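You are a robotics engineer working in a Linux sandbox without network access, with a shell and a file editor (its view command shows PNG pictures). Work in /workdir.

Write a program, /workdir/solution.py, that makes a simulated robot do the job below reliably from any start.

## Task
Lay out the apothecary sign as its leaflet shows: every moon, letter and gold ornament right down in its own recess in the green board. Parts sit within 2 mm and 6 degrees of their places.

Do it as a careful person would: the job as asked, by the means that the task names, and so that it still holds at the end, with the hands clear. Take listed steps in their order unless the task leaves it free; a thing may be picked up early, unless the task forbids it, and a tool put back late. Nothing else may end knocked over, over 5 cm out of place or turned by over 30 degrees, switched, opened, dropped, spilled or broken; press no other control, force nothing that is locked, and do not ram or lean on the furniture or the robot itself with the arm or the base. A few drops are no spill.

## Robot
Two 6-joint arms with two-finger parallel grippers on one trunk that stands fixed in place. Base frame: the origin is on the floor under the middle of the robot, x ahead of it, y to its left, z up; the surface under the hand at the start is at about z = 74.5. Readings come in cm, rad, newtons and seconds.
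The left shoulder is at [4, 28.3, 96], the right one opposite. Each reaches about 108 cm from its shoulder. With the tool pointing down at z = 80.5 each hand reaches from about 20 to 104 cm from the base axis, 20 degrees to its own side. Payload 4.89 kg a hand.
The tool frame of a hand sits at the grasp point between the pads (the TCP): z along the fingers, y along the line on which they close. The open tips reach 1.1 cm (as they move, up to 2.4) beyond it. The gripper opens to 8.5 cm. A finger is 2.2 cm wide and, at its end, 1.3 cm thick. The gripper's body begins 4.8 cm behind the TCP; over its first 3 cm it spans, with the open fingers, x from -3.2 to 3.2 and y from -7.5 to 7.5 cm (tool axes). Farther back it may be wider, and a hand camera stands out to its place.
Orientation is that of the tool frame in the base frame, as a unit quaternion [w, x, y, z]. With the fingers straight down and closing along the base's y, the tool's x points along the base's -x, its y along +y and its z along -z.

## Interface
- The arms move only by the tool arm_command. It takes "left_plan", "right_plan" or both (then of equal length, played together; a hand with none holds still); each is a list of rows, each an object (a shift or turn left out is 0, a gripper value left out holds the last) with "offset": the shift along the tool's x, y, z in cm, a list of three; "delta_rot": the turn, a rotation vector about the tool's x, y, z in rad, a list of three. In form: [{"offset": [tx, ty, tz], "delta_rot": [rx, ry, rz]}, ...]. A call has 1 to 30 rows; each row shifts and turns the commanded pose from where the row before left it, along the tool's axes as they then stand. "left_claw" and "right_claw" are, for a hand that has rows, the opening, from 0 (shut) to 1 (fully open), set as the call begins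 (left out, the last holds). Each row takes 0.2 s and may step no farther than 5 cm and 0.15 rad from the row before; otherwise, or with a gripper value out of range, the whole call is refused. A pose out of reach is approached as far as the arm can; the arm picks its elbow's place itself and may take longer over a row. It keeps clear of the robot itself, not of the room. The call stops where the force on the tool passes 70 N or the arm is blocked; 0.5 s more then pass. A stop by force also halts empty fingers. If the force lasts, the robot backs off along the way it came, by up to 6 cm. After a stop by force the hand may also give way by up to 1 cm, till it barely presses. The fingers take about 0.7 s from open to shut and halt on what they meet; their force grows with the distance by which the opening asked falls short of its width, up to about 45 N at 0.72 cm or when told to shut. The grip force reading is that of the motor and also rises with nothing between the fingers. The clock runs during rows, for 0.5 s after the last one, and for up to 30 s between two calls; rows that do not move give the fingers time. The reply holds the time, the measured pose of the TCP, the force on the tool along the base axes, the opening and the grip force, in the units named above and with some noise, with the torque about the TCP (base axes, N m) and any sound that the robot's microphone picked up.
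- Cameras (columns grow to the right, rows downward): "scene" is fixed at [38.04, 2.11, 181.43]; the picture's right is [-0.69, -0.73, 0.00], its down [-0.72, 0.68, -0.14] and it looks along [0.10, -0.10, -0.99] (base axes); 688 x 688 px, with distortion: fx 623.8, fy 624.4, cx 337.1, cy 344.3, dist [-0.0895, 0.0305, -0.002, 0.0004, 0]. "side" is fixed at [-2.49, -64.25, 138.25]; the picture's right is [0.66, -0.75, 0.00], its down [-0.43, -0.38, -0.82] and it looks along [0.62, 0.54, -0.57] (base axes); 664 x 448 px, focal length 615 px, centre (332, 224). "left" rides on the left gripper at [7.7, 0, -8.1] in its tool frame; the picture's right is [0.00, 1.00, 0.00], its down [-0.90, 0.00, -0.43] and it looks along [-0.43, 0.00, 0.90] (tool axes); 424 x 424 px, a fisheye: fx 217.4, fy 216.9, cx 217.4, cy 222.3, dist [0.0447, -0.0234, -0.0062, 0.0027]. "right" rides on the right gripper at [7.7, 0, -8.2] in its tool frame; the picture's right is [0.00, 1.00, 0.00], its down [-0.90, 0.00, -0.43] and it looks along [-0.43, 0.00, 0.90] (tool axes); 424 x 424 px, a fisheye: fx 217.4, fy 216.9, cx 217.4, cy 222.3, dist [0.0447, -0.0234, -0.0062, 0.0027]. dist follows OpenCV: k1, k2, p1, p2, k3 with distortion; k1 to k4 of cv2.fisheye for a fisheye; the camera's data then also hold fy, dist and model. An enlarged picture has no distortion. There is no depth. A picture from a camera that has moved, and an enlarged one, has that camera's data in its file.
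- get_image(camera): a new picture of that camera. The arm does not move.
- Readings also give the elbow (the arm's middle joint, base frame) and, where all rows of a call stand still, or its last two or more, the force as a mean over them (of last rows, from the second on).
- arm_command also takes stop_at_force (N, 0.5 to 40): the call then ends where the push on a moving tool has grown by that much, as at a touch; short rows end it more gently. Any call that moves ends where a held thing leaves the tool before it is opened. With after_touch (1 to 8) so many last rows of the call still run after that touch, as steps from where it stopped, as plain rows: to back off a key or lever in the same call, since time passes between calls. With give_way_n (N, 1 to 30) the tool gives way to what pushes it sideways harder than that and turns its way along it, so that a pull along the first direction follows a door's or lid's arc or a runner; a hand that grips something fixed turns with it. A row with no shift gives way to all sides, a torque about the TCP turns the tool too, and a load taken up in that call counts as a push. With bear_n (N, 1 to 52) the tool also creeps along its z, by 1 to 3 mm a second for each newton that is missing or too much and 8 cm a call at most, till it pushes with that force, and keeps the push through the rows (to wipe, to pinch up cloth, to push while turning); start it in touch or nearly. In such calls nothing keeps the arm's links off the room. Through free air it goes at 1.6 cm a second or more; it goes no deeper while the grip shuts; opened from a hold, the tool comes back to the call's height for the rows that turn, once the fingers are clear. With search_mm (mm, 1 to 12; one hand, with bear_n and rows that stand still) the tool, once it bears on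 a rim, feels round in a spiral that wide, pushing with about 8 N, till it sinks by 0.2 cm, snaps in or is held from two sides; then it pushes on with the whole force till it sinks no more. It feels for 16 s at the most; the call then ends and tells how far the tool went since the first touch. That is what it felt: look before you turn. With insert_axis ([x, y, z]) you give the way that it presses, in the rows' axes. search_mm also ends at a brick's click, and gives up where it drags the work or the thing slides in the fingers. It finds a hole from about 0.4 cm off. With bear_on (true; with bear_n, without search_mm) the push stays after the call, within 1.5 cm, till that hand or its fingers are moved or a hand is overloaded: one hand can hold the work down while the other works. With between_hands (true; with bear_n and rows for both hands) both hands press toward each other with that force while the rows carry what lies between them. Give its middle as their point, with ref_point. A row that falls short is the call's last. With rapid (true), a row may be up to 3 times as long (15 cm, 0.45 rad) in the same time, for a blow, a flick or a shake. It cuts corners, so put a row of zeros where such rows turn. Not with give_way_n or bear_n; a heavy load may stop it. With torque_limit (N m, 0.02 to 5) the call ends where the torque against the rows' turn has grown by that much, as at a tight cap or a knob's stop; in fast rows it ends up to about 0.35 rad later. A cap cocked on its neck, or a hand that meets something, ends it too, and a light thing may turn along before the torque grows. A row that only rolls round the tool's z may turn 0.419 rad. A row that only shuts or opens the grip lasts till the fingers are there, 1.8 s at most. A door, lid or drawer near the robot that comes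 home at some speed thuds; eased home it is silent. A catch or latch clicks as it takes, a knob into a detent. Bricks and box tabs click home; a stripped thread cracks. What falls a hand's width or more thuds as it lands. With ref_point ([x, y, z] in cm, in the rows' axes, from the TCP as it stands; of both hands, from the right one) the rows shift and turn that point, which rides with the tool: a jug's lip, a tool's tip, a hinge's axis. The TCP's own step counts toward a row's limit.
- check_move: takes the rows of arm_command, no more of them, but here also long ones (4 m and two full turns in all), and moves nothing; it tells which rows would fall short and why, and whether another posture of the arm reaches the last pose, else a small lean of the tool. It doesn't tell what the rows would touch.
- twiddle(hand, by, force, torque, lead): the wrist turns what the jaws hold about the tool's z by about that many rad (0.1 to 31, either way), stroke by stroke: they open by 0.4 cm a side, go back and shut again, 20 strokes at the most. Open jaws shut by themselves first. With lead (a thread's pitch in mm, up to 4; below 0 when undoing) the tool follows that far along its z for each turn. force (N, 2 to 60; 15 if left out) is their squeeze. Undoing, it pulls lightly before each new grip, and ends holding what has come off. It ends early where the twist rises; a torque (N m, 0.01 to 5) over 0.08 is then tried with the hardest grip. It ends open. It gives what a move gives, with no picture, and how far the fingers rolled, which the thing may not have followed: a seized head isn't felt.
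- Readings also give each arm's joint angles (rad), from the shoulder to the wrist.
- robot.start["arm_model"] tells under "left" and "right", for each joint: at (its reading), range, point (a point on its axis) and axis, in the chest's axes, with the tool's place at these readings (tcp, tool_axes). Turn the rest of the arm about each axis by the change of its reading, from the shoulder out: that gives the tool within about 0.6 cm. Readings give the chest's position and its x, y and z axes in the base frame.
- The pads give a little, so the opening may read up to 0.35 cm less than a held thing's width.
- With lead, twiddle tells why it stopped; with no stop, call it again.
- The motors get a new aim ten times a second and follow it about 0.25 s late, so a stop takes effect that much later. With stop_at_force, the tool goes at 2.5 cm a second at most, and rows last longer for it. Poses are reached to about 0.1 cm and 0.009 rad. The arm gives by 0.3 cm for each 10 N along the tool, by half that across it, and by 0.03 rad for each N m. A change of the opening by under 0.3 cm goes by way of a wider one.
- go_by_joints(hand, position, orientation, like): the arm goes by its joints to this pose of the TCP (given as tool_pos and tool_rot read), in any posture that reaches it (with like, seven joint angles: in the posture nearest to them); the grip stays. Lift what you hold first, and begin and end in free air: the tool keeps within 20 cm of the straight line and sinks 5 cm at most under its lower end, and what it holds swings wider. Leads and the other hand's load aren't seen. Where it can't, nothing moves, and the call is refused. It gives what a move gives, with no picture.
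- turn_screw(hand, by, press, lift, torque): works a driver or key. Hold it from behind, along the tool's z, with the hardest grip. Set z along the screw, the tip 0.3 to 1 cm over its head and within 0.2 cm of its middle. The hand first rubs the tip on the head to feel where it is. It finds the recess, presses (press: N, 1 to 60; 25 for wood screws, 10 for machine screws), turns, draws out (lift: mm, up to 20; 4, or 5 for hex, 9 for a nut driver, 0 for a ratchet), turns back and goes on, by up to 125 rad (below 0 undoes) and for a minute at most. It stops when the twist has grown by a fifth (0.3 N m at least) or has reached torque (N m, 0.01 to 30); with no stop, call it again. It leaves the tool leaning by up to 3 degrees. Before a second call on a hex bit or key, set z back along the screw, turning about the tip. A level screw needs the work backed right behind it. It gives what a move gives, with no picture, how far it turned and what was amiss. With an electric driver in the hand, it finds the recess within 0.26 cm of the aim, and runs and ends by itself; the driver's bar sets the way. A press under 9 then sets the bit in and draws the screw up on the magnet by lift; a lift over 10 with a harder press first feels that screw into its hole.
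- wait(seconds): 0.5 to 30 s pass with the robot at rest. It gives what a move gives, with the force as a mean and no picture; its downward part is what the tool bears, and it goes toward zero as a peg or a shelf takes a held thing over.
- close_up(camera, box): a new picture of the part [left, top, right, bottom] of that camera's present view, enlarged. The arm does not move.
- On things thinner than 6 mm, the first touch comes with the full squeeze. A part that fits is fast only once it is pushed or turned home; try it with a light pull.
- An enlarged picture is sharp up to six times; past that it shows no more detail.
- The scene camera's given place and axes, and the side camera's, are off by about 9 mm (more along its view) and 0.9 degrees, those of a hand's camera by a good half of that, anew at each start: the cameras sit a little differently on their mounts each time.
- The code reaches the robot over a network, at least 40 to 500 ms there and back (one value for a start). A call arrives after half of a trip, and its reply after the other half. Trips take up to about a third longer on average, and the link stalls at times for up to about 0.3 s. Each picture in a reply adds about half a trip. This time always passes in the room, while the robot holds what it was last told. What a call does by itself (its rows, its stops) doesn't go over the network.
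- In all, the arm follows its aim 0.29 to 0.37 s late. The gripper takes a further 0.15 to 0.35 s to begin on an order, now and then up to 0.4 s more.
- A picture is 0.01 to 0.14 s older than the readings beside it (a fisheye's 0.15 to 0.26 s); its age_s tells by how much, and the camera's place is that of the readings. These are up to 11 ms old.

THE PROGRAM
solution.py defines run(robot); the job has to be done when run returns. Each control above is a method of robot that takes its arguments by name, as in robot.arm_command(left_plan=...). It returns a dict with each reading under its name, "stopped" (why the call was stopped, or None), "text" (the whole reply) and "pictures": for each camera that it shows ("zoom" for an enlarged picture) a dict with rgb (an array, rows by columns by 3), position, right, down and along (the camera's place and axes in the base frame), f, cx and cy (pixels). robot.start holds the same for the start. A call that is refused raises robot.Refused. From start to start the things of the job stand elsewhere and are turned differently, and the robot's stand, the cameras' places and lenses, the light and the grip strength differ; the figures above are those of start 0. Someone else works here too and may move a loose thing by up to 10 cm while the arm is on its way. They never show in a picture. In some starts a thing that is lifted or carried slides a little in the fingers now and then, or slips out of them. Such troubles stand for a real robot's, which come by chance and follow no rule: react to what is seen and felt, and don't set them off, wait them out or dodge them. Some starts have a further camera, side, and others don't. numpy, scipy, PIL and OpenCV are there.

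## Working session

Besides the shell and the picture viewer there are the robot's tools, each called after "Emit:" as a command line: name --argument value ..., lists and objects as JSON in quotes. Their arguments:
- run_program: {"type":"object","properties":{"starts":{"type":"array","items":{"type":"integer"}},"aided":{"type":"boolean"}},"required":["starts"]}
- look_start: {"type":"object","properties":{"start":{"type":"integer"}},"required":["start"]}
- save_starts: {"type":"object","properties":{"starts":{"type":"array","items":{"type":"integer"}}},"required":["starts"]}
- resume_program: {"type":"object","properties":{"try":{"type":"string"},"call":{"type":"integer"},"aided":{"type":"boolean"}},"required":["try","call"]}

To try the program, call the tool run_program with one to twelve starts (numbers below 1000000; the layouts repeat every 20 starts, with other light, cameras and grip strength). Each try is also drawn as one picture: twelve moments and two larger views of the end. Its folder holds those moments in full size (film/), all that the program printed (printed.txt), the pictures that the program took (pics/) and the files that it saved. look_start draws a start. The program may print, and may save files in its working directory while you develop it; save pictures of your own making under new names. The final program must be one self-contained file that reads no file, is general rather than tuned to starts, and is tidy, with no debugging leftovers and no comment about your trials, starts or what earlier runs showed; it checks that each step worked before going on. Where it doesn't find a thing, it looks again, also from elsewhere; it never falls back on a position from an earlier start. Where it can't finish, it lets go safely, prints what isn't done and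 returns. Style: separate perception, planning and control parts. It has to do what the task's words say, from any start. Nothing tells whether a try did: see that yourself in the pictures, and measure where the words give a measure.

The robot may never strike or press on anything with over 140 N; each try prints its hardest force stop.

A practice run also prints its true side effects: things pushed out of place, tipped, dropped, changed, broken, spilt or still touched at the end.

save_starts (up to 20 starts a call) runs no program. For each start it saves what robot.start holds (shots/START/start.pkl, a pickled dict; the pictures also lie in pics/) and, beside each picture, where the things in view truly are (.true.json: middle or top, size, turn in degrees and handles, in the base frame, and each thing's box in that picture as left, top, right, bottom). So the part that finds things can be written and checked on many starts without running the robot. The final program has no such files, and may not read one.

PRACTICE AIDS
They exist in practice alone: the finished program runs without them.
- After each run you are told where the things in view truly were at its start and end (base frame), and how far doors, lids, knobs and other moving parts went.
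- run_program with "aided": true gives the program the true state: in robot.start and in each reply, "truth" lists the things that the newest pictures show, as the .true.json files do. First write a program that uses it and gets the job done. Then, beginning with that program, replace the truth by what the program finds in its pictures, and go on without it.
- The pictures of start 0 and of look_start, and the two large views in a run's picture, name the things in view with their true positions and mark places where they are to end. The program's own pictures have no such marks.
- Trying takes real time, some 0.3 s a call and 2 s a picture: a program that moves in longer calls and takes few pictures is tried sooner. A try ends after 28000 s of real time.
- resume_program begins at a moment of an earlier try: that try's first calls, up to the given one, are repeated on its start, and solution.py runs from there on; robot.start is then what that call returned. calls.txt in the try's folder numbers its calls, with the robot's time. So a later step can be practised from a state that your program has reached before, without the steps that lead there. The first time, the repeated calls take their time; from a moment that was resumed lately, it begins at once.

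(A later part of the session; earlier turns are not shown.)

View /tmp/m.png

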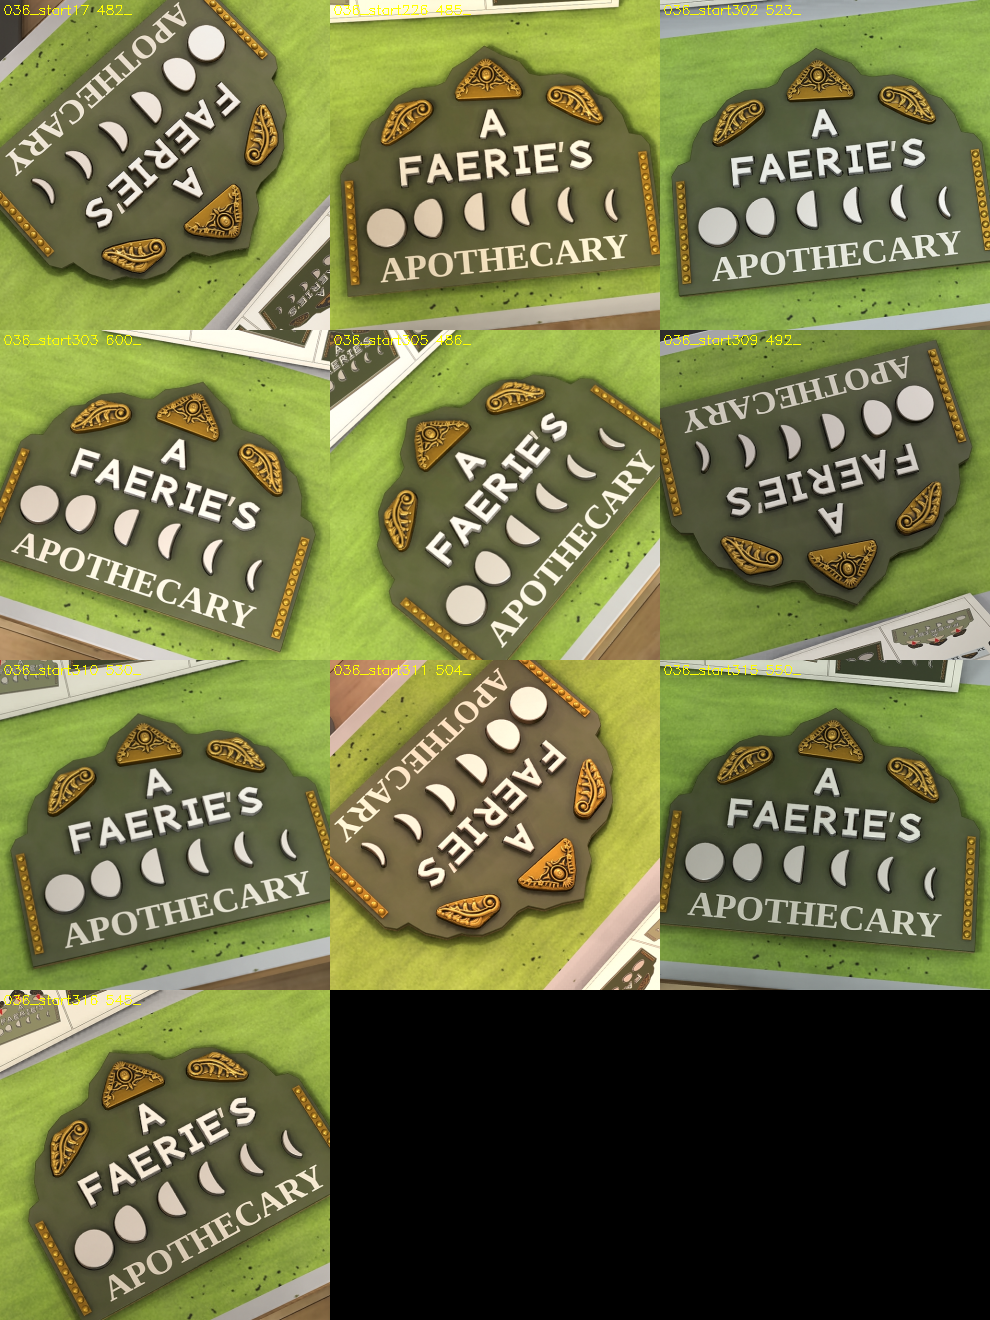

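```bash
cd /workdir; grep -E "  board |TOUCH|touch|PLAN" runs/036_start303/printed.txt | cut -c1-140 | head -70; cat src/40_plan.py | sed -n 95,504p
```

```text
[46] PLAN half moon (50.40 -41.86 74.51 y11.7 t0.0) right g(0.00 -0.00 2.96 y90.0 t0.0) w2.20 o3.20 m0.90 s-0.30 
[53]   board (56.20 -2.44 75.61 y-90.2 t0.0) q0.84 n580 d [0.1 -0.4]
[69] PLAN gibbous moon (44.82 -34.51 74.51 y-16.9 t0.0) right g(-0.00 0.00 2.88 y90.0 t0.0) w3.30 o4.30 m0.74 s-0.45 
[77]   board (56.19 -2.46 75.61 y-90.3 t0.0) q0.87 n464 d [0.0 0.0]
[90] PLAN full moon (45.27 34.65 74.51 y-0.5 t0.0) left g(-0.00 0.00 2.73 y30.0 t0.0) w4.40 o5.40 m0.64 s-0.38 
[97]   board (56.13 -2.48 75.61 y-90.3 t0.0) q0.89 n330 d [-0.4 -0.2]
[109] PLAN thin crescent (52.01 30.23 74.51 y-37.8 t0.0) left g(-0.11 0.00 2.99 y90.0 t0.0) w0.98 o1.98 m0.72 s-0.54 
[120] PLAN thin crescent (60.30 27.10 74.51 y-87.5 t0.0) left g(-0.11 0.00 2.99 y90.0 t0.0) w0.98 o1.98 m0.72 s-1.12 
[127]   board (56.27 -2.49 75.61 y-90.4 t0.0) q0.89 n365 d [1.3 -0.1]
[149] PLAN crescent (58.51 -25.13 74.51 y-170.5 t0.0) right g(-0.14 0.00 2.99 y90.0 t0.0) w1.33 o2.33 m0.76 s-0.43 
[177] PLAN crescent (57.21 -17.07 75.61 y-122.1 t0.0) right g(-0.14 0.00 2.99 y90.0 t0.0) w1.33 o2.33 m0.76 s-0.92 
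[184]   board (56.26 -2.48 75.61 y-90.3 t0.0) q0.86 n415 d [-0.0 0.1]
[197] PLAN thick crescent (37.44 18.69 74.51 y-51.8 t0.0) left g(-0.10 0.00 2.98 y90.0 t0.0) w1.72 o2.72 m0.83 s-0.27 
[205]   board (56.23 -2.47 75.61 y-90.3 t0.0) q0.84 n439 d [-0.3 0.1]
[222] PLAN letter S (46.45 -28.14 74.51 y-142.3 t0.0) right g(0.01 0.02 2.88 y156.0 t0.0) w3.25 o4.25 m0.75 s-0.37 
[229]   board (56.24 -2.47 75.61 y-90.3 t0.0) q0.83 n336 d [0.1 0.0]
[254] PLAN letter A (71.05 34.42 74.51 y-124.2 t0.0) left g(0.18 -1.02 2.92 y70.0 t0.0) w2.80 o3.80 m0.69 s-0.69 
[261]   board (56.12 -2.52 75.61 y-90.5 t0.0) q0.83 n423 d [-1.0 -0.4]
[275] PLAN letter E (52.87 -31.23 74.51 y-108.8 t0.0) right g(-0.15 0.00 2.88 y180.0 t0.0) w3.30 o4.30 m0.89 s-0.34 
[283]   board (56.12 -2.56 75.61 y-90.5 t0.0) q0.83 n337 d [0.0 -0.4]
[295] PLAN letter I (59.89 -42.29 74.51 y131.0 t0.0) right g(0.00 0.00 2.88 y180.0 t0.0) w3.30 o4.30 m0.90 s-1.21 
[308] PLAN letter I (60.03 -41.59 74.51 y133.5 t0.0) right g(0.00 0.00 2.88 y0.0 t0.0) w3.30 o4.30 m0.90 s-1.64 
[321] PLAN letter I (58.71 -29.14 74.51 y120.7 t0.0) right g(0.75 0.00 2.88 y180.0 t0.0) w3.30 o4.10 m0.76 s-2.31 
[328]   board (56.15 -2.57 75.61 y-90.6 t0.0) q0.81 n338 d [0.3 -0.1]
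[350] PLAN letter R (44.20 20.47 74.51 y-173.7 t0.0) left g(0.00 0.00 2.88 y180.0 t0.0) w3.30 o4.30 m0.76 s-0.54 
[357]   board (55.93 -2.56 75.61 y-90.9 t0.0) q0.82 n302 d [-2.3 0.2]
[369] PLAN letter E (57.17 35.60 74.51 y103.5 t0.0) left g(-0.75 0.00 2.88 y0.0 t0.0) w3.30 o4.30 m0.79 s-1.26 
[376]   board (55.92 -2.59 75.61 y-90.8 t0.0) q0.83 n263 d [-0.1 -0.3]
[388] PLAN letter F (54.38 20.57 74.51 y-50.8 t0.0) left g(-0.90 0.00 2.88 y0.0 t0.0) w3.30 o4.30 m0.51 s-0.75 
[395]   board (55.95 -2.63 75.61 y-90.5 t0.0) q0.85 n169 d [-0.2 -0.4]
[409] PLAN letter A (44.16 -42.84 74.51 y-101.7 t0.0) right g(-0.33 -0.60 2.92 y110.0 t0.0) w2.79 o3.79 m0.17 s-1.13 
[416]   board (55.93 -2.57 75.61 y-90.8 t0.0) q0.84 n180 d [-0.2 0.3]
[433] PLAN gold crest (65.55 25.79 74.51 y71.5 t0.0) left g(0.01 0.10 2.90 y-4.0 t0.0) w4.80 o5.80 m-0.15 s-2.80 
[440]   board (55.94 -2.52 75.61 y-90.8 t0.0) q0.84 n107 d [0.2 0.5]
[462]   touch -0.2 [-0.2 -0.6 3.1]
[466] PLAN left gold scroll (62.74 -31.93 74.51 y89.8 t0.0) right g(-0.06 0.63 2.86 y-146.0 t0.0) w3.43 o4.43 m0.78 s-0.65 
[474]   board (55.77 -2.51 75.61 y-91.1 t0.0) q0.85 n91 d [-1.2 -0.2]
[488]   touch -0.1 [-0.3 -0.5 3.0]
[501] PLAN right gold scroll (80.89 28.57 74.51 y-51.0 t0.0) left g(0.09 0.67 2.85 y-34.0 t0.0) w3.52 o4.52 m0.66 s-1.02 
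[510]   board (55.86 -2.60 75.61 y-90.4 t0.0) q0.86 n96 d [0.5 0.0]
[529]   touch -0.3 [1.0 0.9 3.7]
        return [seen for seen in readings if above_ground(carry(seen.pose, skin(seen.shape)[0]))
                and not any(other.holds(carry(seen.pose, seen.shape.centre))
                            for other in self.parts if other is not part)]

    def recognise(self, part, views, spot):
        """The best reading, if any, of a part in any posture near a spot."""
        shape = part.shape
        readings = self.unexplained(find_tumbled(views, shape, spot), part)
        if not shape.gold and not sort_out(readings, [shape], 0.7):
            others = [other for other in self.parts if other is not part]
            readings += self.unexplained(find_pale(views, shape, spot, others, readings), part)
        return sort_out(readings, [shape], 0.35 if shape.gold else 0.58)

    def note_fingers(self, pose, opening):
        """Keep in mind the seated parts that fingers at this pose may have brushed."""
        self.brushed.update(seat for seat in self.filled if clearance(
            pose, opening, Part(seat.shape, self.board @ seat.pose).brim()) < 0.2)

    def note(self, sightings):
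        """Take sightings of parts on the table into what is known; gives the known parts."""
        wanted, noted = [seat.shape for seat in self.empty], []
        for seen in sort_out([part for part in sightings if self.lies_flat(part)], wanted, 0.72):
            twins = [part for part in self.loose if part.shape is seen.shape]
            known = min((part for part in twins if part not in noted), default=None,
                        key=lambda part: apart(part.pose, seen.pose))
            if known is None or (apart(known.pose, seen.pose) > 12
                                 and len(twins) < wanted.count(seen.shape)):
                self.loose.append(known := seen)
            known.adopt(seen)
            noted.append(known)
        return noted

    def leaflet_points(self):
        if self.leaflet is None:
            return np.zeros((0, 3))
        face = np.meshgrid(np.linspace(-0.5, 0.5, 43) * LEAFLET_WIDTH,
                           np.linspace(0, LEAFLET_HEIGHT, 30))
        return carry(self.leaflet @ LEAFLET_FACE, np.stack(face, -1).reshape(-1, 2))

    def low_points(self, without):
        """Points on the top edges of the board and of all parts but one."""
        points = [part.brim() for part in self.parts if part is not without]
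        points.append(carry(self.board, trace_loops([BOARD_OUTLINE], 0.25)[0]))
        points.append(carry(self.board, at_height(trace_loops(BEADING, 0.25)[0], BEADING_HEIGHT)))
        return np.concatenate(points)

    def ground_points(self, spot, half):
        """Points on the table and on the board's top, in a square about a pose."""
        marks = np.arange(-half, half, 0.5)
        grid = np.stack(np.meshgrid(marks, marks), -1).reshape(-1, 2) + spot[:2, 3]
        return np.c_[grid, self.height + BOARD_THICKNESS * self.over_board(grid)]


def tip_depth(opening):
    """How far the fingertips reach past the grasp point; they swing on a linkage."""
    return np.sqrt(5.715 ** 2 - (opening / 2 - 0.49) ** 2) - 3.27


def hand_blocks(opening, load):
    """The hand as blocks that rise without end: x from, x to, |y| from, |y| to, lowest z."""
    pad, half, tip = PAD_WIDTH / 2, opening / 2, -tip_depth(opening)
    blocks = [[-pad, pad, half, half + 1.1, tip],  # fingertips
              [-pad, pad, half, half + FINGER_THICKNESS, tip + 0.3],  # fingers
              [-1.9, 1.9, half, half + 4, tip + 3],  # linkage
              [-3.2, 3.2, 0, min(half + 5, 7.5), 4.8],  # body
              [-10.5, 0, 0, 3, 6],  # camera
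              [-6, 6, 0, 6, 12]]  # wrist
    return np.array(blocks + [[-load, load, 0, load, tip - 1]] * (load > 0))


def hand_corners(opening):
    blocks = [*hand_blocks(opening, 0), [-11.5, 11.5, 0, 11.5, WRIST[2]]]  # with the arm's end
    return np.array([(x, side * y, z) for x0, x1, _, y, z in blocks
                     for x in (x0, x1) for side in (1, -1)])


def clearance(pose, opening, points, load=0):
    """The least level gap between these points and the hand, as it comes down to this pose
    with a load of this radius."""
    x, y, z = carry(inverse(pose), points).T[:, :, None]
    x0, x1, y0, y1, lowest = hand_blocks(opening, load).T
    dx, dy = np.maximum(x0 - x, x - x1), np.maximum(y0 - abs(y), abs(y) - y1)
    gaps = np.hypot(np.maximum(dx, 0), np.maximum(dy, 0)) + np.minimum(np.maximum(dx, dy), 0)
    return float(gaps[z > lowest - 0.08].min(initial=10))


def bearing(side, pose):
    x, y = pose[:2, 3] - SHOULDERS[side]
    return np.arctan2(y, x)


def twist(side, pose):
    return wrap(yaw_of(pose) - bearing(side, pose))


def stretch(side, pose):
    return float(np.linalg.norm(carry(pose, WRIST) - RANGE_MIDDLES[side]))


def nearer_side(pose):
    return "left" if pose[1, 3] > 0 else "right"


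def reaches(side, pose):
    """Whether a hand can take this pose, clear of both arms. As it leans outward, the joint
    before its wrist sinks."""
    inward, _, up = (level(0, 0, 0, -bearing(side, pose @ rigid(WRIST))) @ pose)[:3, 2]
    joint_height = WRIST[2] * up + WRIST_OFFSET * min(inward, 0) / np.hypot(inward, up)
    return (stretch(side, pose) < REACH and abs(twist(side, pose)) < TWIST_LIMIT
            and joint_height > 7.5 and all(stretch(arm, pose) > LEAST_REACH for arm in SHOULDERS))


def eased(side, pose, z):
    """A pose nearby that is easier for the arm: upright, and nearer the middle of its range."""
    pose = levelled(pose, z)
    outward = np.clip((LEAST_REACH + REACH) / 2 - stretch(side, pose), -3, 3)
    return rigid(carry(level(0, 0, 0, bearing(side, pose)), [outward, 0])) @ pose


@dataclass(eq=False)
class Grasp:
    pose: np.ndarray  # the hand in the part's frame
    width: float
    depth: float  # to which the part can be taken into its recess; 0 if not at all
    merit: float
    up: int = FACE  # the part's axis to turn up in setting it down


def pad_contact(x, y, middle, half):
    """Where two pads of this half width touch an outline: the lower and upper y, the lever
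    with which they resist a turn of the part, and the x at which they bear."""
    between = abs(x - middle) < half
    x, y = x[between], y[between]
    lower, upper = x[y < y.min() + 0.025], x[y > y.max() - 0.025]
    lever = min(lower.max() - upper.min(), upper.max() - lower.min())
    bearing_at = (max(lower.min(), upper.min()) + min(lower.max(), upper.max())) / 2
    return y.min(), y.max(), lever, bearing_at


@lru_cache(None)
def grasps_of(shape):
    """The grasps by a part's edges in which it stays as it lay, also if the aim is a little off."""
    points = trace_loops([shape.outline], 0.02)[0]
    grasps = []
    for yaw in np.radians(np.arange(0, 180, 2 if shape.period else 10)):
        back = level(0, 0, 0, -yaw)
        x, y, _ = carry(back, points).T
        balance = carry(back, shape.centre)[0]
        for middle in 0.15 * (np.round(balance / 0.15) + np.arange(-8, 9)):
            narrow, true, wide = (pad_contact(x, y, middle, PAD_WIDTH / 2 + error)
                                  for error in (-0.2, 0, 0.2))
            low, high, _, bearing_at = true
            slope = (wide[1] - wide[0] - narrow[1] + narrow[0]) / 0.4
            merit = (min(narrow[2], wide[2], 0.9) - 0.5 * slope
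                     - 0.25 * abs(bearing_at - balance) - 0.15 * abs(middle - bearing_at))
            if merit < -0.15 or high - low > 7:
                continue
            for (tips, depth, lean, cost), flip in product(LEVEL_STYLES, (0, np.pi)):
                pose = (inverse(back) @ level(middle, (low + high) / 2, tips, flip)
                        @ rigid((-0.7 * lean * abs(lean), 0, 0), (0, lean, 0))
                        @ rigid((0, 0, tip_depth(high - low))))
                grasps.append(Grasp(pose, high - low, depth if merit > 0.15 else 0, merit - cost))
    return sorted(grasps, key=lambda grasp: -grasp.merit)


def closing_lines(shape):
    """On which lines to close on a part: across its faces, or as when it lies level."""
    lines = [np.array([0, 0, 1])]
    for grasp in grasps_of(shape):
        if np.abs(np.array(lines) @ grasp.pose[:3, 1]).max() < np.cos(0.15):
            lines.append(grasp.pose[:3, 1])
    return lines


def purchase(points, least):
    """How two pads bear on a part's surface, given in the frame of the fingertips: the lower and
    upper y, and how firmly they hold it also if the aim is a little off. None if too loosely."""
    x, y, z = points.T
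    narrow = (abs(x) < PAD_WIDTH / 2 - 0.12) & (z > TIP_ROUNDING + 0.04)
    wide = (abs(x) < PAD_WIDTH / 2 + 0.2) & (z > 0)
    if narrow.sum() < 10:
        return None
    low, high = y[narrow].min(), y[narrow].max()
    lower, upper = (points[narrow & touching][:, ::2] @ circle(1, 8).T
                    for touching in (y < low + 0.03, y > high - 0.03))
    levers = (upper.max(0) - lower.min(0)).reshape(2, -1).min(0)
    merit = (min(levers.min(), 0.2) + min(levers.max(), 1.0) - 0.5
             - 3 * (np.ptp(y[wide]) - (high - low)))
    return (low, high, merit) if merit > least and high - low < 7 else None


def grasps_from_above(part, table_height):
    """The grasps of a part in any posture by a hand that is about upright: by faces that lie
    opposite or, as a last resort, by whatever the pads meet on a level line."""
    points, up = skin(part.shape, 0.1)[0], part.pose[2, :3]
    ways = [(line, pitch, -0.15, 0) for line in closing_lines(part.shape) if abs(line @ up) < 0.65
            for pitch in (0, 0.35, -0.35, 0.7, -0.7)]
    ways += [(line @ part.pose[:2, :3], 0, -0.5, LAST_RESORT_COST) for line in circle(1, 36)[:18]]
    for line, pitch, least, cost in ways:
        across = np.cross(line, up) / np.sqrt(1 - (line @ up) ** 2)
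        frame = rigid(part.shape.centre)
        frame[:3, :3] = np.c_[across, line, np.cross(across, line)]
        frame = frame @ rigid(turn=(0, pitch, 0))
        local, (x_up, _, z_up, z) = carry(inverse(frame), points), (part.pose @ frame)[2]
        floor = table_height - z + abs(x_up) * PAD_WIDTH / 2
        for aside, height in product(np.linspace(-1.6, 1.6, 9), TIP_HEIGHTS):
            tips = np.array([aside, 0, (floor + height - x_up * aside) / z_up])
            if local[:, 2].max() - tips[2] < 3 and (contact := purchase(local - tips, least)):
                low, high, firmness = contact
                merit = firmness - cost - abs(aside) / 10
                pose = frame @ rigid(tips + [0, (low + high) / 2, tip_depth(high - low)])
                for flip in (0, np.pi):
                    yield Grasp(pose @ level(0, 0, 0, flip), high - low, 0, merit)


def laying(shape, held, opening, up):
    """The pose in which to set a held part on the plane z = 0: with this axis as far up as the
    hand can lean without touching much before the part, and a little deeper than that can go. A
    part that is held by its faces has to stand when it is let go, as it lies on a finger."""
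    toward = level(0, 0, 0, np.arctan2(held[1, up], held[0, up]))
    leans = np.linspace(0, min(tilt_of(held, up), LEAN_LIMIT), 23)
    ups = carry(toward, np.c_[np.sin(leans), 0 * leans, np.cos(leans)])
    part_low = (carry(held, shape.body) @ ups.T).min(0)
    hand_low = (hand_corners(opening + SET_DOWN_GAP) @ ups.T).min(0) - 0.12
    best = np.argmax(leans - (1 + 5 * abs(held[1, 2])) * np.maximum(part_low - hand_low - 0.1, 0))
    pose = rigid(turn=-leans[best] * toward[:3, 1]) @ held
    pose[:3, 3] = 0, 0, pose[2, 3] - min(part_low[best] + 0.3, hand_low[best])
    return level(0, 0, 0, -yaw_of(pose)) @ pose


def drawn_out(pose):
    """A leaning hand's pose, drawn level out from under what it has set down: a finger that
    went up along its length would stand that up again."""
    return rigid(3 * pose[:3, 2] * [1, 1, 0.05]) @ pose


def righting_grasps(table, part):
    """The grasps of a part that lies aslant, on its side or face down, rated also by how far
    toward face up they let it be set down. From face down that takes two goes, and so it may for
    a crescent that stands on its horns: rolled onto its back, it offers those to the fingers."""
    shape, grasps = part.shape, []
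    for grasp in grasps_from_above(part, table.height):
        lean, held = tilt_of(part.pose @ grasp.pose), shape.face_up(inverse(grasp.pose))
        by_faces = abs(held[1, FACE]) > 0.9
        ways = [(FACE, shape.tipping, lean * by_faces)]  # set on a corner, it would roll
        ways += [(HOLLOW, ROLL_OVER, 0.3)] * bool(by_faces and held[2, HOLLOW] < -0.3)
        for up, tipping, cost in ways:
            laid = laying(shape, held, grasp.width, up)
            margin = tipping - tilt_of(laid, up) - max(carry(laid, shape.body)[:, 2].min(), 0) / 2
            if lean < 0.75 and margin > -0.75:
                merit = grasp.merit - cost - lean ** 2 + 3 * min(margin - 0.4, 0)
                grasps.append(replace(grasp, merit=merit, up=up))
    return sorted(grasps, key=lambda grasp: -grasp.merit)


class Room:
    """Rates poses of a hand near one spot by the room that is left around it. A leaning hand
    sweeps wider than an upright one; what is not over the floor is left out."""

    def __init__(self, table, spot, without, leaning=False, floor=0):
        def within(points, radius):
            return points[np.linalg.norm(points[:, :2] - spot[:2, 3], axis=1) < radius]

        reach = 14 if leaning else 8
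        low = np.concatenate([table.low_points(without), table.ground_points(spot, reach - 2)])
        self.low = within(low[low[:, 2] > floor], reach)
        self.leaflet = within(table.leaflet_points(), 2 * reach)

    def gap(self, pose, opening):
        return min(clearance(pose, opening, self.low), clearance(pose, opening, self.leaflet) - 0.7)

    def cost(self, side, pose, opening):
        gap = self.gap(pose, opening) if reaches(side, pose) else 0
        if gap < 0.03:
            return np.inf
        return (2 * max(0.6 - gap, 0) + 0.1 * max(1.5 - gap, 0) + 0.02 * twist(side, pose) ** 2
                + 0.01 * stretch(side, pose))


@dataclass
class Plan:
    side: str
    grasp: Grasp
    opening: float  # with which to come down on the part
    place: np.ndarray  # the part's pose in the board's frame; None if it has to be set aside
    score: float


def plan_transfer(table, part, seat, tried):
    """The best way to take a part up and, in the same grasp if there is one, to its seat.
    Grasps like those that have been tried in vain count for less."""
    tumbled = tilt_of(part.pose) > SLIGHT_TILT
    grasps = righting_grasps(table, part) if tumbled else grasps_of(part.shape)
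    at_part = Room(table, part.pose, part, leaning=tumbled)
    at_seat = Room(table, table.board @ seat.pose, part)
    turns = np.arange(0, 2 * np.pi - 0.01, part.shape.period or np.pi / 6)
    places = [seat.pose @ level(0, 0, 0, turn) for turn in turns]
    best = None
    for grasp, side in product(grasps, SHOULDERS):
        if best and grasp.merit - (0 if grasp.depth else SET_ASIDE_COST) < best.score:
            continue
        pose, opening = part.pose @ grasp.pose, grasp.width + APPROACH_GAP
        alike = np.cos([yaw_of(grasp.pose) - yaw_of(other.pose) for other in tried])
        score = grasp.merit - np.sum(0.3 * alike ** 20 + 0.1 * (alike + 1))
        score -= at_part.cost(side, pose, opening)
        if score <= (best.score if best else -np.inf):
            continue
        released = raised(table.board, RECESS_DEPTH - grasp.depth)
        costs = [at_seat.cost(side, released @ place @ grasp.pose, grasp.width + RELEASE_GAP)
                 if grasp.depth else np.inf for place in places]
        score -= min(*costs, SET_ASIDE_COST)
        if best is None or score > best.score:
            opening += np.clip(at_part.gap(pose, opening) - 0.2, 0, 1.2 if tumbled else 0.6)
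            place = places[np.argmin(costs)] if min(costs) < SET_ASIDE_COST else None
            best = Plan(side, grasp, opening, place, score)
    return best


def free_spot(table, part, seat, side, held, grasp):
    """A hand's pose in which to set a held part on the open table: if it comes to lie level,
    in reach of the hand nearer to its seat, and turned as far toward that as this hand allows."""
    taken = np.concatenate([table.low_points(part), table.leaflet_points() - [7, 0, 0]])
    (x0, y0), (x1, y1) = table.extent.min(0), table.extent.max(0)
    spots = np.stack(np.meshgrid(np.arange(x0, x1), np.arange(y0, y1)), -1).reshape(-1, 2)
    spots = spots[~table.over_board(spots)]
    laid = laying(part.shape, held, grasp.width, grasp.up)
    hand = laid @ inverse(held)
    roll = 3 * tilt_of(laid)  # how far it may go as it falls flat
    room = np.minimum(cKDTree(taken[:, :2]).query(spots)[0] - part.shape.radius,
                      -distance_to(table.extent, spots) - 1 - roll).clip(max=2.5 + roll)
    middle = RANGE_MIDDLES[side if roll > 0.3 else nearer_side(table.board @ seat.pose)]
    beyond = np.linalg.norm(spots - middle[:2], axis=1) > REACH - 4
    order = np.argsort(0.04 * np.linalg.norm(spots - part.pose[:2, 3], axis=1) - room + 5 * beyond)
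    turns = np.arange(-6, 6) * np.pi / 6
    for spot in spots[order[room[order] > 0.3]]:
        there = Room(table, level(*spot, 0, 0), part, leaning=True, floor=table.height)
        poses = [level(*spot, table.height, yaw_of(table.board) + turn) @ hand for turn in turns]
        costs = np.array([max(there.cost(side, stop, grasp.width + SET_DOWN_GAP)
                              for stop in (pose, drawn_out(pose))) for pose in poses])
        if costs.min() < 1.2:
            return poses[np.argmin(costs + 0.2 * abs(turns) * (tilt_of(laid) < 0.1))]
    return None


def plan_drag(table, part):
    """A short level shift that takes a part away from what hems it in, and tips it if it leans."""
    body = part.body()
    footprint = hull_of(body[:, :2])
    points = np.concatenate([table.low_points(part), table.leaflet_points() - [3, 0, 0]])
    points = points[(points[:, 2] > body[:, 2].min() + 0.3)
                    & (np.linalg.norm(points - part.pose[:3, 3], axis=1) < 12), :2]

    def room(shift):
        beyond = max(distance_to(table.extent, part.pose[:2, 3] + shift), 0)
        return distance_to(footprint + shift, points).min(initial=2.5) - beyond

    def worth(shift):
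        return sum(room(shift * step / 4) for step in range(1, 5)) + abs(shift @ part.pose[:2, 2])

    return at_height(max(circle(2.5), key=worth), 0)


def between(side, start, goal, pace):
    """Poses in even steps to the goal, turning the way that keeps the twist within limits."""
    shift = goal[:3, 3] - start[:3, 3]
    turn = twist(side, goal) - twist(side, start) + wrap(bearing(side, goal) - bearing(side, start))
    tilt0, tilt1 = (turn_of(inverse(levelled(pose)) @ pose) for pose in (start, goal))
    angle = abs(turn) + np.linalg.norm(tilt1 - tilt0)
    count = int(np.ceil(max(np.linalg.norm(shift) / pace, angle / 0.14, 1)))
    return [level(*(start[:3, 3] + share * shift), yaw_of(start) + share * turn)
            @ rigid(turn=tilt0 + share * (tilt1 - tilt0))
            for share in np.arange(1, count + 1) / count]


def route(table, side, start, goal, opening, load):
    """Stops on the way to a goal: straight there, or by a detour in front of the leaflet."""
    points, ways = table.leaflet_points(), []
    for back in (0, 4, 8, 14, 22):
        shift = rigid((-back, 0, 0))
        stops = [shift @ start, shift @ goal, goal] if back else [goal]
        poses = [pose for a, b in zip([start] + stops, stops) for pose in between(side, a, b, 2)]
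        gaps = np.array([clearance(pose, opening, points, load) for pose in poses])
        ways.append((np.sum(np.maximum(2.5 - gaps, 0) ** 3) + 0.2 * back, stops))
        if gaps.min() > 2.5:
            break
    return min(ways, key=lambda way: way[0])[1]


def first_clear(table, side, poses, opening, load=0):
    """The first of these poses that is in reach and well clear of the leaflet, else the best."""
    points = table.leaflet_points()
    return max(poses, key=lambda pose: (reaches(side, pose),
                                        min(clearance(pose, opening, points, load), 2)))


def ring_about(table, side, spot):
    """The poses that are free from which to see a spot from above and from several sides."""
    points = table.leaflet_points()
    poses = [level(*spot[:2, 3], table.height + LOOK_HEIGHT, bearing(side, spot) + turn)
             @ rigid((ahead, 0, 0))
             for turn, ahead in ((-1.6, -9), (-0.8, -9), (0, -9), (0, 5), (0.8, -9), (1.6, -9))]
    return [pose for pose in poses
            if reaches(side, pose) and clearance(pose, FULL_OPENING, points) > 2]


def vantage(table, side, spot, height):
    """A pose from which to look down on a spot, drawn back as far as need be."""
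    pose = level(*spot[:2, 3], table.height + height, bearing(side, spot))
    return first_clear(table, side, [pose @ rigid((-back, 0, 0)) for back in range(0, 30, 2)],
                       FULL_OPENING)
```

```bash
cd /workdir; cat src/10_kit.py | cut -c1-110 | awk 'NR<150 || NR>214'; sed -n 1,34p src/40_plan.py
```

```text
"""Lay out the apothecary sign: every moon, letter and gold ornament into its own recess.

Sections: geometry, the kit, perception, planning, control and the job.
Lengths are in cm and angles in rad; a pose is a 4 x 4 matrix in the base frame.
"""
from copy import copy
from dataclasses import dataclass, field, replace
from functools import cached_property, lru_cache
from itertools import product

import cv2
import numpy as np
from scipy import fft
from scipy.ndimage import gaussian_filter1d, map_coordinates, maximum_filter
from scipy.optimize import least_squares, minimize
from scipy.spatial import cKDTree
from scipy.spatial.transform import Rotation

# ======================================================================================
# Geometry
# ======================================================================================


def rigid(shift=(0, 0, 0), turn=(0, 0, 0)):
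    """The pose with this shift and this rotation vector."""
    pose = np.eye(4)
    pose[:3, :3] = Rotation.from_rotvec(turn).as_matrix()
    pose[:3, 3] = shift
    return pose


def level(x, y, z, yaw):
    return rigid((x, y, z), (0, 0, yaw))


def raised(pose, by):
    return rigid((0, 0, by)) @ pose


def lifted_to(pose, z):
    return raised(pose, z - pose[2, 3])


def levelled(pose, z=None):
    """The pose without its tilt, and at another height if one is given."""
    return level(*pose[:2, 3], pose[2, 3] if z is None else z, yaw_of(pose))


def turn_of(pose):
    return Rotation.from_matrix(pose[:3, :3]).as_rotvec()


def yaw_of(pose):
    return float(np.arctan2(pose[1, 0], pose[0, 0]))


def tilt_of(pose, axis=2):
    """How far one of the pose's axes is from pointing up."""
    return float(np.arccos(np.clip(pose[2, axis], -1, 1)))


def wrap(angle):
    return (angle + np.pi) % (2 * np.pi) - np.pi


def inverse(pose):
    return np.linalg.inv(pose)


def at_height(points, z):
    return np.concatenate([points, np.full(points.shape[:-1] + (1,), float(z))], axis=-1)


def carry(pose, points):
    """Points (flat ones lie at z = 0) taken from the pose's frame to its parent's."""
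    points = np.asarray(points, float)
    if points.shape[-1] == 2:
        points = at_height(points, 0)
    return points @ pose[:3, :3].T + pose[:3, 3]


def apart(a, b):
    """The level distance between two poses."""
    return float(np.linalg.norm(a[:2, 3] - b[:2, 3]))


def circle(radius, count=16):
    angles = np.linspace(0, 2 * np.pi, count, endpoint=False)
    return radius * np.c_[np.cos(angles), np.sin(angles)]


def trace(starts, ends, step):
    """Evenly spread points on these segments, with the normals to their right."""
    sides = ends - starts
    lengths = np.linalg.norm(sides, axis=1)
    reached = np.cumsum(lengths)
    marks = np.arange(step / 2, reached[-1], step)
    index = np.searchsorted(reached, marks)
    along = sides[index] / lengths[index, None]
    points = ends[index] - along * (reached[index] - marks)[:, None]
    return points, np.c_[along[:, 1], -along[:, 0]]


def trace_loops(loops, step):
    return trace(np.concatenate(loops), np.concatenate([np.roll(p, -1, 0) for p in loops]), step)


def hull_of(points):
    return cv2.convexHull(np.float32(points))[:, 0].astype(float)


def distance_to(polygon, points):
    """The distance of flat points from a polygon, negative inside it."""
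    sides = np.roll(polygon, -1, 0) - polygon
    rel = points[..., None, :] - polygon
    share = np.clip((rel * sides).sum(-1) / (sides * sides).sum(-1), 0, 1)
    distance = np.linalg.norm(rel - share[..., None] * sides, axis=-1).min(-1)
    spans = (rel[..., 1] < 0) != (rel[..., 1] < sides[:, 1])
    left = (sides[:, 0] * rel[..., 1] > sides[:, 1] * rel[..., 0]) == (sides[:, 1] > 0)
    return np.where((spans & left).sum(-1) % 2 == 1, -distance, distance)


# ======================================================================================
# The kit. Outlines run anticlockwise and are written in tenths of a millimetre.
# A part's frame is under its middle; the board's is on its top face, with y up the sign.
# ======================================================================================

BOARD_THICKNESS = 1.1
RECESS_DEPTH = 0.5
PLAY = 0.075  # between a part and the wall of its recess
BEVEL = 0.08  # on the top edges of the parts and the rims of the recesses


def points_of(text):
    return np.array([pair.split(",") for pair in text.split()], float) / 100


def moon_outline(phase, radius=2.2, tip=0.19, scale=200):
    """A half disc joined to (phase > 0) or hollowed by a half ellipse, with rounded tips."""
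    disc = circle(radius, 180)
    disc[disc[:, 0] > 0, 0] *= phase
    middle = radius + 2 * tip
    mask = np.zeros((int(2 * middle * scale),) * 2, np.uint8)
    cv2.fillPoly(mask, [np.round((disc + middle) * scale * 16).astype(np.int32)], 1, shift=4)
    rounding = cv2.getStructuringElement(cv2.MORPH_ELLIPSE, (2 * round(tip * scale) + 1,) * 2)
    mask = cv2.morphologyEx(mask, cv2.MORPH_OPEN, rounding)
    contour = cv2.findContours(mask, cv2.RETR_EXTERNAL, cv2.CHAIN_APPROX_NONE)[0][0]
    smooth = gaussian_filter1d(contour.astype(np.float32), 5, axis=0, mode="wrap")
    outline = cv2.approxPolyDP(smooth, 1.2, True)[::-1, 0] / scale
FULL = Shape("full moon", moon_outline(1), period=0)
GIBBOUS = Shape("gibbous moon", moon_outline(0.5))
HALF = Shape("half moon", moon_outline(0))
THICK = Shape("thick crescent", moon_outline(-0.25))
CRESCENT = Shape("crescent", moon_outline(-0.455))
THIN = Shape("thin crescent", moon_outline(-0.64))
A = Shape("letter A", points_of("""
    -149,-152 -114,-165 -84,-165 -55,-86 55,-86 84,-165 114,-165 149,-152 31,165 -31,165"""),
          [points_of("0,56 28,-18 -28,-18")], axis=(0, 1, 0))
E = Shape("letter E", points_of("""
    -125,-165 125,-165 125,-99 -59,-99 -59,-33 88,-33 88,33 -59,33 -59,99 125,99 125,165
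    -125,165"""))
F = Shape("letter F", points_of("""
    -125,-165 -59,-165 -59,-33 88,-33 88,33 -59,33 -59,99 125,99 125,165 -125,165"""),
          axis=None)
I = Shape("letter I", points_of("""
    -85,-165 85,-165 85,-99 33,-99 33,99 85,99 85,165 -85,165 -85,99 -33,99 -33,-99 -85,-99"""),
          period=np.pi)
R = Shape("letter R", points_of("""
    -130,-165 -64,-165 -64,-43 -33,-43 72,-165 99,-165 130,-138 130,-131 44,-32 80,-6 102,24
    110,60 102,98 79,129 49,149 8,165 -130,165"""),
          [points_of("-64,99 -2,98 32,84 43,62 32,38 -2,24 -64,23")], axis=None)
S = Shape("letter S", points_of("""
    -77,130 -112,88 -102,40 -52,-13 29,-47 67,-73 54,-86 24,-102 -21,-92 -103,-57 -129,-118
    -33,-160 9,-166 54,-152 95,-126 129,-89 122,-42 73,7 -13,43 -40,69 -15,86 9,94 99,62
    125,121 41,162 -2,166"""), axis=None)
CREST = Shape("gold crest", points_of("""
    -386,-133 -377,-190 -359,-208 350,-250 368,-242 379,-228 386,-208 385,-166 355,-95 183,115
    74,219 39,243 5,250 -40,241 -176,142 -334,-34 -369,-88"""), gold=True, axis=None)
LEFT_SCROLL = Shape("left gold scroll", points_of("""
    293,197 247,237 212,248 -79,221 -116,195 -175,131 -276,-77 -293,-134 -309,-207 -294,-231
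    -254,-248 -219,-245 -138,-212 42,-111 259,42 293,76 306,105 309,129 307,163"""),
                    gold=True, axis=None)
RIGHT_SCROLL = Shape("right gold scroll", points_of("""
    -284,207 -309,160 -310,119 -300,87 -273,53 -240,28 -25,-123 141,-213 224,-246 248,-248
    283,-237 305,-222 310,-197 308,-176 231,25 171,139 116,207 75,230 -208,248 -252,233"""),
                     gold=True, axis=None)


@dataclass(eq=False)
class Seat:
    """A recess: the shape that it takes and where that lies on the board."""
    shape: Shape
    x: float
    y: float

    @property
    def pose(self):
        return level(self.x, self.y, -RECESS_DEPTH, 0)


# The leaflet's steps. Within a step, parts that need room at their sides come first.
STEPS = [
    [Seat(HALF, -2.98, -5.93), Seat(GIBBOUS, -8.18, -6.19), Seat(FULL, -12.98, -6.72)],
    [Seat(THIN, 12.58, -6.77), Seat(CRESCENT, 7.44, -6.22), Seat(THICK, 2.24, -5.95)],
    [Seat(S, 9.86, -0.5), Seat(A, -6.48, -0.5), Seat(E, 5.92, -0.5), Seat(I, 3.13, -0.5),
     Seat(R, 0.26, -0.5), Seat(E, -3.09, -0.5), Seat(F, -9.7, -0.5), Seat(A, 0, 4.3)],
    [Seat(CREST, 0, 9.61), Seat(LEFT_SCROLL, -9.81, 5.47), Seat(RIGHT_SCROLL, 9.82, 5.47)],
]
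SEATS = [seat for step in STEPS for seat in step]
SHAPES = list(dict.fromkeys(seat.shape for seat in SEATS))

_HALF_BOARD = points_of("""
    1800,-1404 1800,-4 1720,120 1580,160 1528,381 1403,600 1257,674 1101,862 880,958 618,960
    507,997 403,1159 204,1257""")
BOARD_OUTLINE = np.concatenate([_HALF_BOARD, [[0, 13.96]], _HALF_BOARD[::-1] * [-1, 1]])
BEADING = [points_of("1610,-1330 1750,-1330 1750,-50 1610,-50") * [side, 1] for side in (1, -1)]
BEADING_HEIGHT = 0.25

# The printed word: its field, and its straight edges (two points each, white on their left).
PRINT_FIELD = points_of("-1400,-1280 1400,-1280 1400,-1020 -1400,-1020")
PRINT = points_of("""
    -1301,-1031 -1385,-1251 -1326,-1164 -1292,-1074 -1328,-1197 -1248,-1197 -1279,-1083
    -1250,-1163 -1152,-1251 -1235,-1031 -1232,-1283 -1137,-1283 -1085,-1059 -1085,-1250
    -1005,-1021 -1105,-1021 -1106,-1283 -991,-1284 -1024,-1144 -1023,-1058 -468,-1053
    -468,-1244 -496,-1282 -375,-1282 -320,-1020 -551,-1021 -404,-1244 -405,-1058 -263,-1053
    -263,-1168 -188,-1020 -283,-1020 -274,-1283 -179,-1282 -116,-1282 -11,-1282 -17,-1020
    -107,-1020 -30,-1245 -30,-1060 47,-1058 47,-1248 225,-1019 35,-1020 34,-1282 239,-1282
    210,-1258 125,-1260 677,-1029 593,-1248 653,-1161 685,-1076 697,-1077 727,-1157 828,-1248
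    744,-1028 755,-1280 840,-1280 894,-1051 894,-1246 872,-1280 978,-1280 991,-1018 886,-1018
    958,-1134 958,-1054 998,-1182 1055,-1270 1112,-1250 1059,-1177 1260,-1020 1150,-1018
    1175,-1054 1242,-1171 1290,-1132 1246,-1054 1217,-1282 1332,-1282 1349,-1052 1304,-1136
    1315,-1169 1377,-1055""").reshape(-1, 2, 2)

# The leaflet is a card that leans back. Its frame is on the table under the middle of its
# lower edge, with y to the back. Its print is given coarsely, from dark (#) to white (.).
LEAFLET_FACE = rigid((0, 0, 0.6), (np.radians(60), 0, 0))
LEAFLET_WIDTH, LEAFLET_HEIGHT = 42.0, 29.7
LEAFLET_PRINT = """
    ....+..+.++.................  .+++++.++++.................  ......++.+.+.++.+.+.++......
    .....+++......+......+......  ............+++++++.........  .........+++++++++++....+...
    ..+##+..+++++++++++++.++++..  .######.+++++++++++++++++#+.  .######.+++++++++++++++++++.
    .....++.+++++++++++++....++.  ..................+++.......  +++++++..........+++++++++..
    ............+.........+.....  .........+####+.....+###+...  ..+++...+#######...#######..
    ..++++..#########.########+.  .++++++.########+.#########.  .++++++.+++#####+.#########.
    ..................#########.  ..................+++++++++.""".split()

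# ======================================================================================
# Planning. A hand's frame is at its grasp point, with z up the fingers, y along the line
# on which they close, and the camera on the side of -x.
# ======================================================================================

SHOULDERS = {"left": np.array([4, 28.3]), "right": np.array([4, -28.3])}
LEAST_REACH, REACH = 35, 92  # of a wrist, from the middle of its range
RANGE_MIDDLES = {"left": np.array([4, 42, 94]), "right": np.array([4, -42, 94])}
WRIST, WRIST_OFFSET = np.array([0, 0, 24]), 10  # its place, and its distance from the joint before
TWIST_LIMIT = 2.8  # of a hand's yaw from the direction of its arm
LEAN_LIMIT = 1.23
FULL_OPENING = 8.5
PAD_WIDTH, FINGER_THICKNESS = 2.2, 1.3
TIP_ROUNDING = 0.3  # the end of a pad, which holds nothing
APPROACH_GAP = 0.4  # the least by which the fingers open wider than a part to take it
RELEASE_GAP = 0.32  # and by how much to leave it in its recess
SET_DOWN_GAP = 0.8  # or on the table
LOOK_HEIGHT = 10.0  # of the grasp point over the table, to look and to travel empty
SEARCH_HEIGHT = 24.0  # to look widely
CARRY_HEIGHT = 2.9  # of a carried part's underside over the table
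SET_ASIDE_COST = LAST_RESORT_COST = 4.0
SLIGHT_TILT = 0.17  # up to which a part is handled as a level one
# Height of the fingertips over a part's underside, how deep they take it into its recess,
# the hand's lean and the cost. Held high, it lets the fingertips' taper pass a close
# neighbour; a leaning hand gets it away from the leaflet, but only to set it aside.
LEVEL_STYLES = ((0.55, 0.38, 0, 0), (0.78, 0.25, 0, 1), (0.6, 0, 0.3, 0.5), (0.6, 0, -0.3, 0.5))
HOLLOW, FACE = 0, 2  # the axes of a part out of a crescent's hollow, and out of the top face
ROLL_OVER = 1.9  # a crescent rolls onto its back if its hollow is this near to pointing up
# Heights of the fingertips over the table at which to take a tumbled part.
TIP_HEIGHTS = (0.12, 0.3, 0.55, 0.85, 1.22, 1.4, 1.65, 1.95, 2.25, 2.6, 3.0, 3.5, 4.1)


@dataclass
```

Emit:
run_program --starts '[400,401,404,407,408,412,413,414,418,419,427,434]'

```text
start 400: the program ran to its end; ended at 980 s after 499 calls; force stops 0; side effects: none; picture: runs/037_start400/film.png
truly, at the start (base frame, cm): recessed sign board middle [61.2, -7.5, 75.2], turned -90.0 degrees; full moon middle [46.1, 30.1, 75.1], turned 55.0 degrees; gibbous moon middle [44.1, -37.6, 75.1], turned 88.0 degrees; half moon middle [56.3, -47.7, 75.1], turned -46.0 degrees; thick crescent moon middle [47.0, 14.4, 75.1], turned -65.0 degrees; crescent moon middle [58.6, -32.5, 75.1], turned 25.0 degrees; thin crescent moon middle [54.1, 19.8, 75.1], turned -30.0 degrees; sign letter a middle [70.6, 20.7, 75.1], turned 7.0 degrees; sign letter f middle [60.2, 14.0, 75.1], turned -81.0 degrees; sign letter a middle [54.0, -40.8, 75.1], turned 32.0 degrees; sign letter e middle [55.8, 29.9, 75.1], turned -9.0 degrees; sign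 letter r middle [46.3, 22.9, 75.1], turned -178.0 degrees; sign letter i middle [63.0, -41.2, 75.1], turned 57.0 degrees; sign letter e middle [51.9, -29.1, 75.1], turned -154.0 degrees; sign letter s middle [50.0, -35.0, 75.1], turned -64.0 degrees; gold scroll middle [72.9, -36.6, 75.2], turned -162.0 degrees
truly, at the end (base frame, cm): recessed sign board middle [61.2, -7.5, 75.2], turned -90.0 degrees; full moon middle [54.6, 5.4, 75.7], turned -67.0 degrees; gibbous moon middle [55.0, 0.7, 75.7], turned -89.0 degrees; half moon middle [55.4, -4.5, 75.7], turned -91.0 degrees; thick crescent moon middle [55.3, -9.8, 75.7], turned -89.0 degrees; crescent moon middle [55.0, -14.9, 75.7], turned -89.0 degrees; thin crescent moon middle [54.5, -20.1, 75.7], turned -91.0 degrees; sign letter a middle [60.8, -1.0, 75.7], turned -91.0 degrees; sign letter f middle [60.8, 2.2, 75.7], turned -90.0 degrees; sign letter a middle [65.6, -7.5, 75.7], turned -90.0 degrees; sign letter e middle [60.8, -4.4, 75.7], turned -90.0 degrees; sign letter r middle [60.8, -7.7, 75.7], turned -90.0 degrees; sign letter i middle [60.8, -10.6, 75.7], turned 89.0 degrees; sign letter e middle [60.7, -13.4, 75.7], turned -90.0 degrees; sign letter s middle [60.8, -17.3, 75.7], turned -90.0 degrees; gold scroll middle [66.7, 2.3, 75.8], turned -90.0 degrees
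.57 -7.56 75.22 y-90.2 t1.9) d [0.0 -0.1 0.8] l 0.88
[496]   seated
[498] find_board (61.26 -7.64 76.39 y-90.3 t0.0) q0.80
[498] leaflet (81.00 -8.00 74.54 y-90.7 t0.0)
[499] review (61.27 -7.54 75.64 y-90.1 t0.0) [] 0.94/0.6 0.95/0.7 0.95/0.6 0.93/0.2 0.90/0.7 0.92/0.3 0.94/0.2 0.94/0.1 0.93/0.6 0.93/0.1 0.96/0.4 0.94/0.3 0.92/0.5 0.55/1.7 0.85/0.5 0.72/1.6 0.94/0.2
The sign is laid out.
cpu 67
.................................................................................................................................................................................................................................................................................................................................................................................................................................................................................................................................................................................................................................................................................................................................................................................................................................................................................................................................................................................................................................................................................................................................................................................................................................................................................................................................................................................................................................................................................................................................................................................................................................................................................................................................................................................................................................................................................................................................................................................................................................................................................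...................................................................................................

start 401: the program ran to its end; ended at 930 s after 448 calls; force stops 0; side effects: none; picture: runs/037_start401/film.png
truly, at the start (base frame, cm): recessed sign board middle [64.9, -2.5, 75.2], turned -91.0 degrees; full moon middle [53.6, 37.3, 75.1], turned 127.0 degrees; gibbous moon middle [50.9, -26.3, 75.1], turned -178.0 degrees; half moon middle [51.2, -34.4, 75.1], turned -109.0 degrees; thick crescent moon middle [47.6, 22.2, 75.1], turned 58.0 degrees; crescent moon middle [46.9, -18.4, 75.1], turned 34.0 degrees; thin crescent moon middle [60.4, 33.0, 75.1], turned 34.0 degrees; sign letter a middle [74.4, 36.6, 75.1], turned -61.0 degrees; sign letter f middle [57.7, 24.6, 75.1], turned -80.0 degrees; sign letter a middle [50.8, -44.0, 75.1], turned 162.0 degrees; sign letter e middle [71.1, 30.5, 75.1], turned -127.0 degrees; sign letter r middle [46.7, 32.6, 75.1], turned 163.0 degrees; sign letter i middle [60.6, -38.5, 75.1], turned 37.0 degrees; sign letter e middle [60.4, -30.6, 75.1], turned 98.0 degrees; sign letter s middle [45.8, -10.3, 75.1], turned -162.0 degrees; gold scroll middle [70.1, -28.0, 75.2], turned 85.0 degrees
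truly, at the end (base frame, cm): recessed sign board middle [64.8, -2.5, 75.2], turned -91.0 degrees; full moon middle [58.4, 10.7, 75.7], turned 6.0 degrees; gibbous moon middle [58.8, 5.9, 75.7], turned -92.0 degrees; half moon middle [58.9, 0.6, 75.7], turned -92.0 degrees; thick crescent moon middle [58.8, -4.5, 75.7], turned -92.0 degrees; crescent moon middle [58.4, -9.8, 75.7], turned -92.0 degrees; thin crescent moon middle [57.8, -14.9, 75.7], turned -91.0 degrees; sign letter a middle [64.4, 4.0, 75.7], turned -92.0 degrees; sign letter f middle [64.6, 7.2, 75.7], turned -91.0 degrees; sign letter a middle [69.1, -2.6, 75.7], turned -91.0 degrees; sign letter e middle [64.4, 0.6, 75.7], turned -91.0 degrees; sign letter r middle [64.3, -2.7, 75.7], turned -91.0 degrees; sign letter i middle [64.2, -5.6, 75.7], turned 89.0 degrees; sign letter e middle [64.2, -8.4, 75.7], turned -91.0 degrees; sign letter s middle [64.1, -12.3, 75.7], turned -91.0 degrees; gold scroll middle [70.6, 7.2, 75.8], turned -92.0 degrees
.76 -4.58 75.13 y-92.1 t1.6) d [-0.5 0.3 0.1] l 0.90
[445]   seated
[447] find_board (64.97 -2.57 77.11 y-91.5 t0.0) q0.76
[447] leaflet (82.67 -4.67 74.52 y-92.6 t0.0)
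[448] review (64.82 -2.52 75.62 y-91.4 t0.0) [] 0.92/0.6 0.93/0.4 0.92/0.5 0.89/0.6 0.90/0.4 0.92/0.7 0.93/0.6 0.92/0.5 0.91/0.1 0.94/0.7 0.92/0.3 0.93/0.3 0.92/0.2 0.59/1.5 0.66/1.5 0.79/0.5 0.92/0.7
The sign is laid out.
cpu 70
....................................................................................................................................................................................................................................................................................................................................................................................................................................................................................................................................................................................................................................................................................................................................................................................................................................................................................................................................................................................................................................................................................................................................................................................................................................................................................................................................................................................................................................................................................................................................................................................................................................................................................................................................................................................................................................................................................................................................................................................................................................................................................................................................................................................

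start 404: the program ran to its end; ended at 962 s after 467 calls; force stops 0; side effects: none; picture: runs/037_start404/film.png
truly, at the start (base frame, cm): recessed sign board middle [56.2, 2.5, 75.2], turned -90.0 degrees; full moon middle [42.2, 43.0, 75.1], turned -46.0 degrees; gibbous moon middle [46.7, -30.5, 75.1], turned -85.0 degrees; half moon middle [55.0, -38.9, 75.1], turned -56.0 degrees; thick crescent moon middle [39.4, 27.8, 75.1], turned -62.0 degrees; crescent moon middle [51.2, -19.5, 75.1], turned 120.0 degrees; thin crescent moon middle [57.3, 32.2, 75.1], turned -14.0 degrees; sign letter a middle [51.6, 32.1, 75.1], turned -81.0 degrees; sign letter f middle [48.2, 25.8, 75.1], turned -43.0 degrees; sign letter a middle [39.4, -33.6, 75.1], turned -32.0 degrees; sign letter e middle [59.1, 43.0, 75.1], turned -99.0 degrees; sign letter r middle [44.5, 36.1, 75.1], turned 91.0 degrees; sign letter i middle [70.1, -29.5, 75.1], turned 45.0 degrees; sign letter e middle [46.3, -24.4, 75.1], turned -72.0 degrees; sign letter s middle [40.2, -24.1, 75.1], turned -51.0 degrees; gold scroll middle [58.2, -24.6, 75.2], turned -105.0 degrees
truly, at the end (base frame, cm): recessed sign board middle [56.3, 2.5, 75.2], turned -90.0 degrees; full moon middle [49.6, 15.6, 75.7], turned -169.0 degrees; gibbous moon middle [50.0, 10.7, 75.7], turned -91.0 degrees; half moon middle [50.4, 5.6, 75.7], turned -90.0 degrees; thick crescent moon middle [50.4, 0.3, 75.7], turned -90.0 degrees; crescent moon middle [50.0, -4.8, 75.7], turned -89.0 degrees; thin crescent moon middle [49.4, -10.1, 75.7], turned -90.0 degrees; sign letter a middle [55.8, 9.0, 75.7], turned -90.0 degrees; sign letter f middle [55.8, 12.2, 75.7], turned -90.0 degrees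; sign letter a middle [60.6, 2.5, 75.7], turned -89.0 degrees; sign letter e middle [55.7, 5.6, 75.7], turned -89.0 degrees; sign letter r middle [55.8, 2.2, 75.7], turned -90.0 degrees; sign letter i middle [55.8, -0.5, 75.7], turned 90.0 degrees; sign letter e middle [55.8, -3.4, 75.7], turned -90.0 degrees; sign letter s middle [55.8, -7.3, 75.7], turned -89.0 degrees; gold scroll middle [61.8, 12.3, 75.8], turned -90.0 degrees
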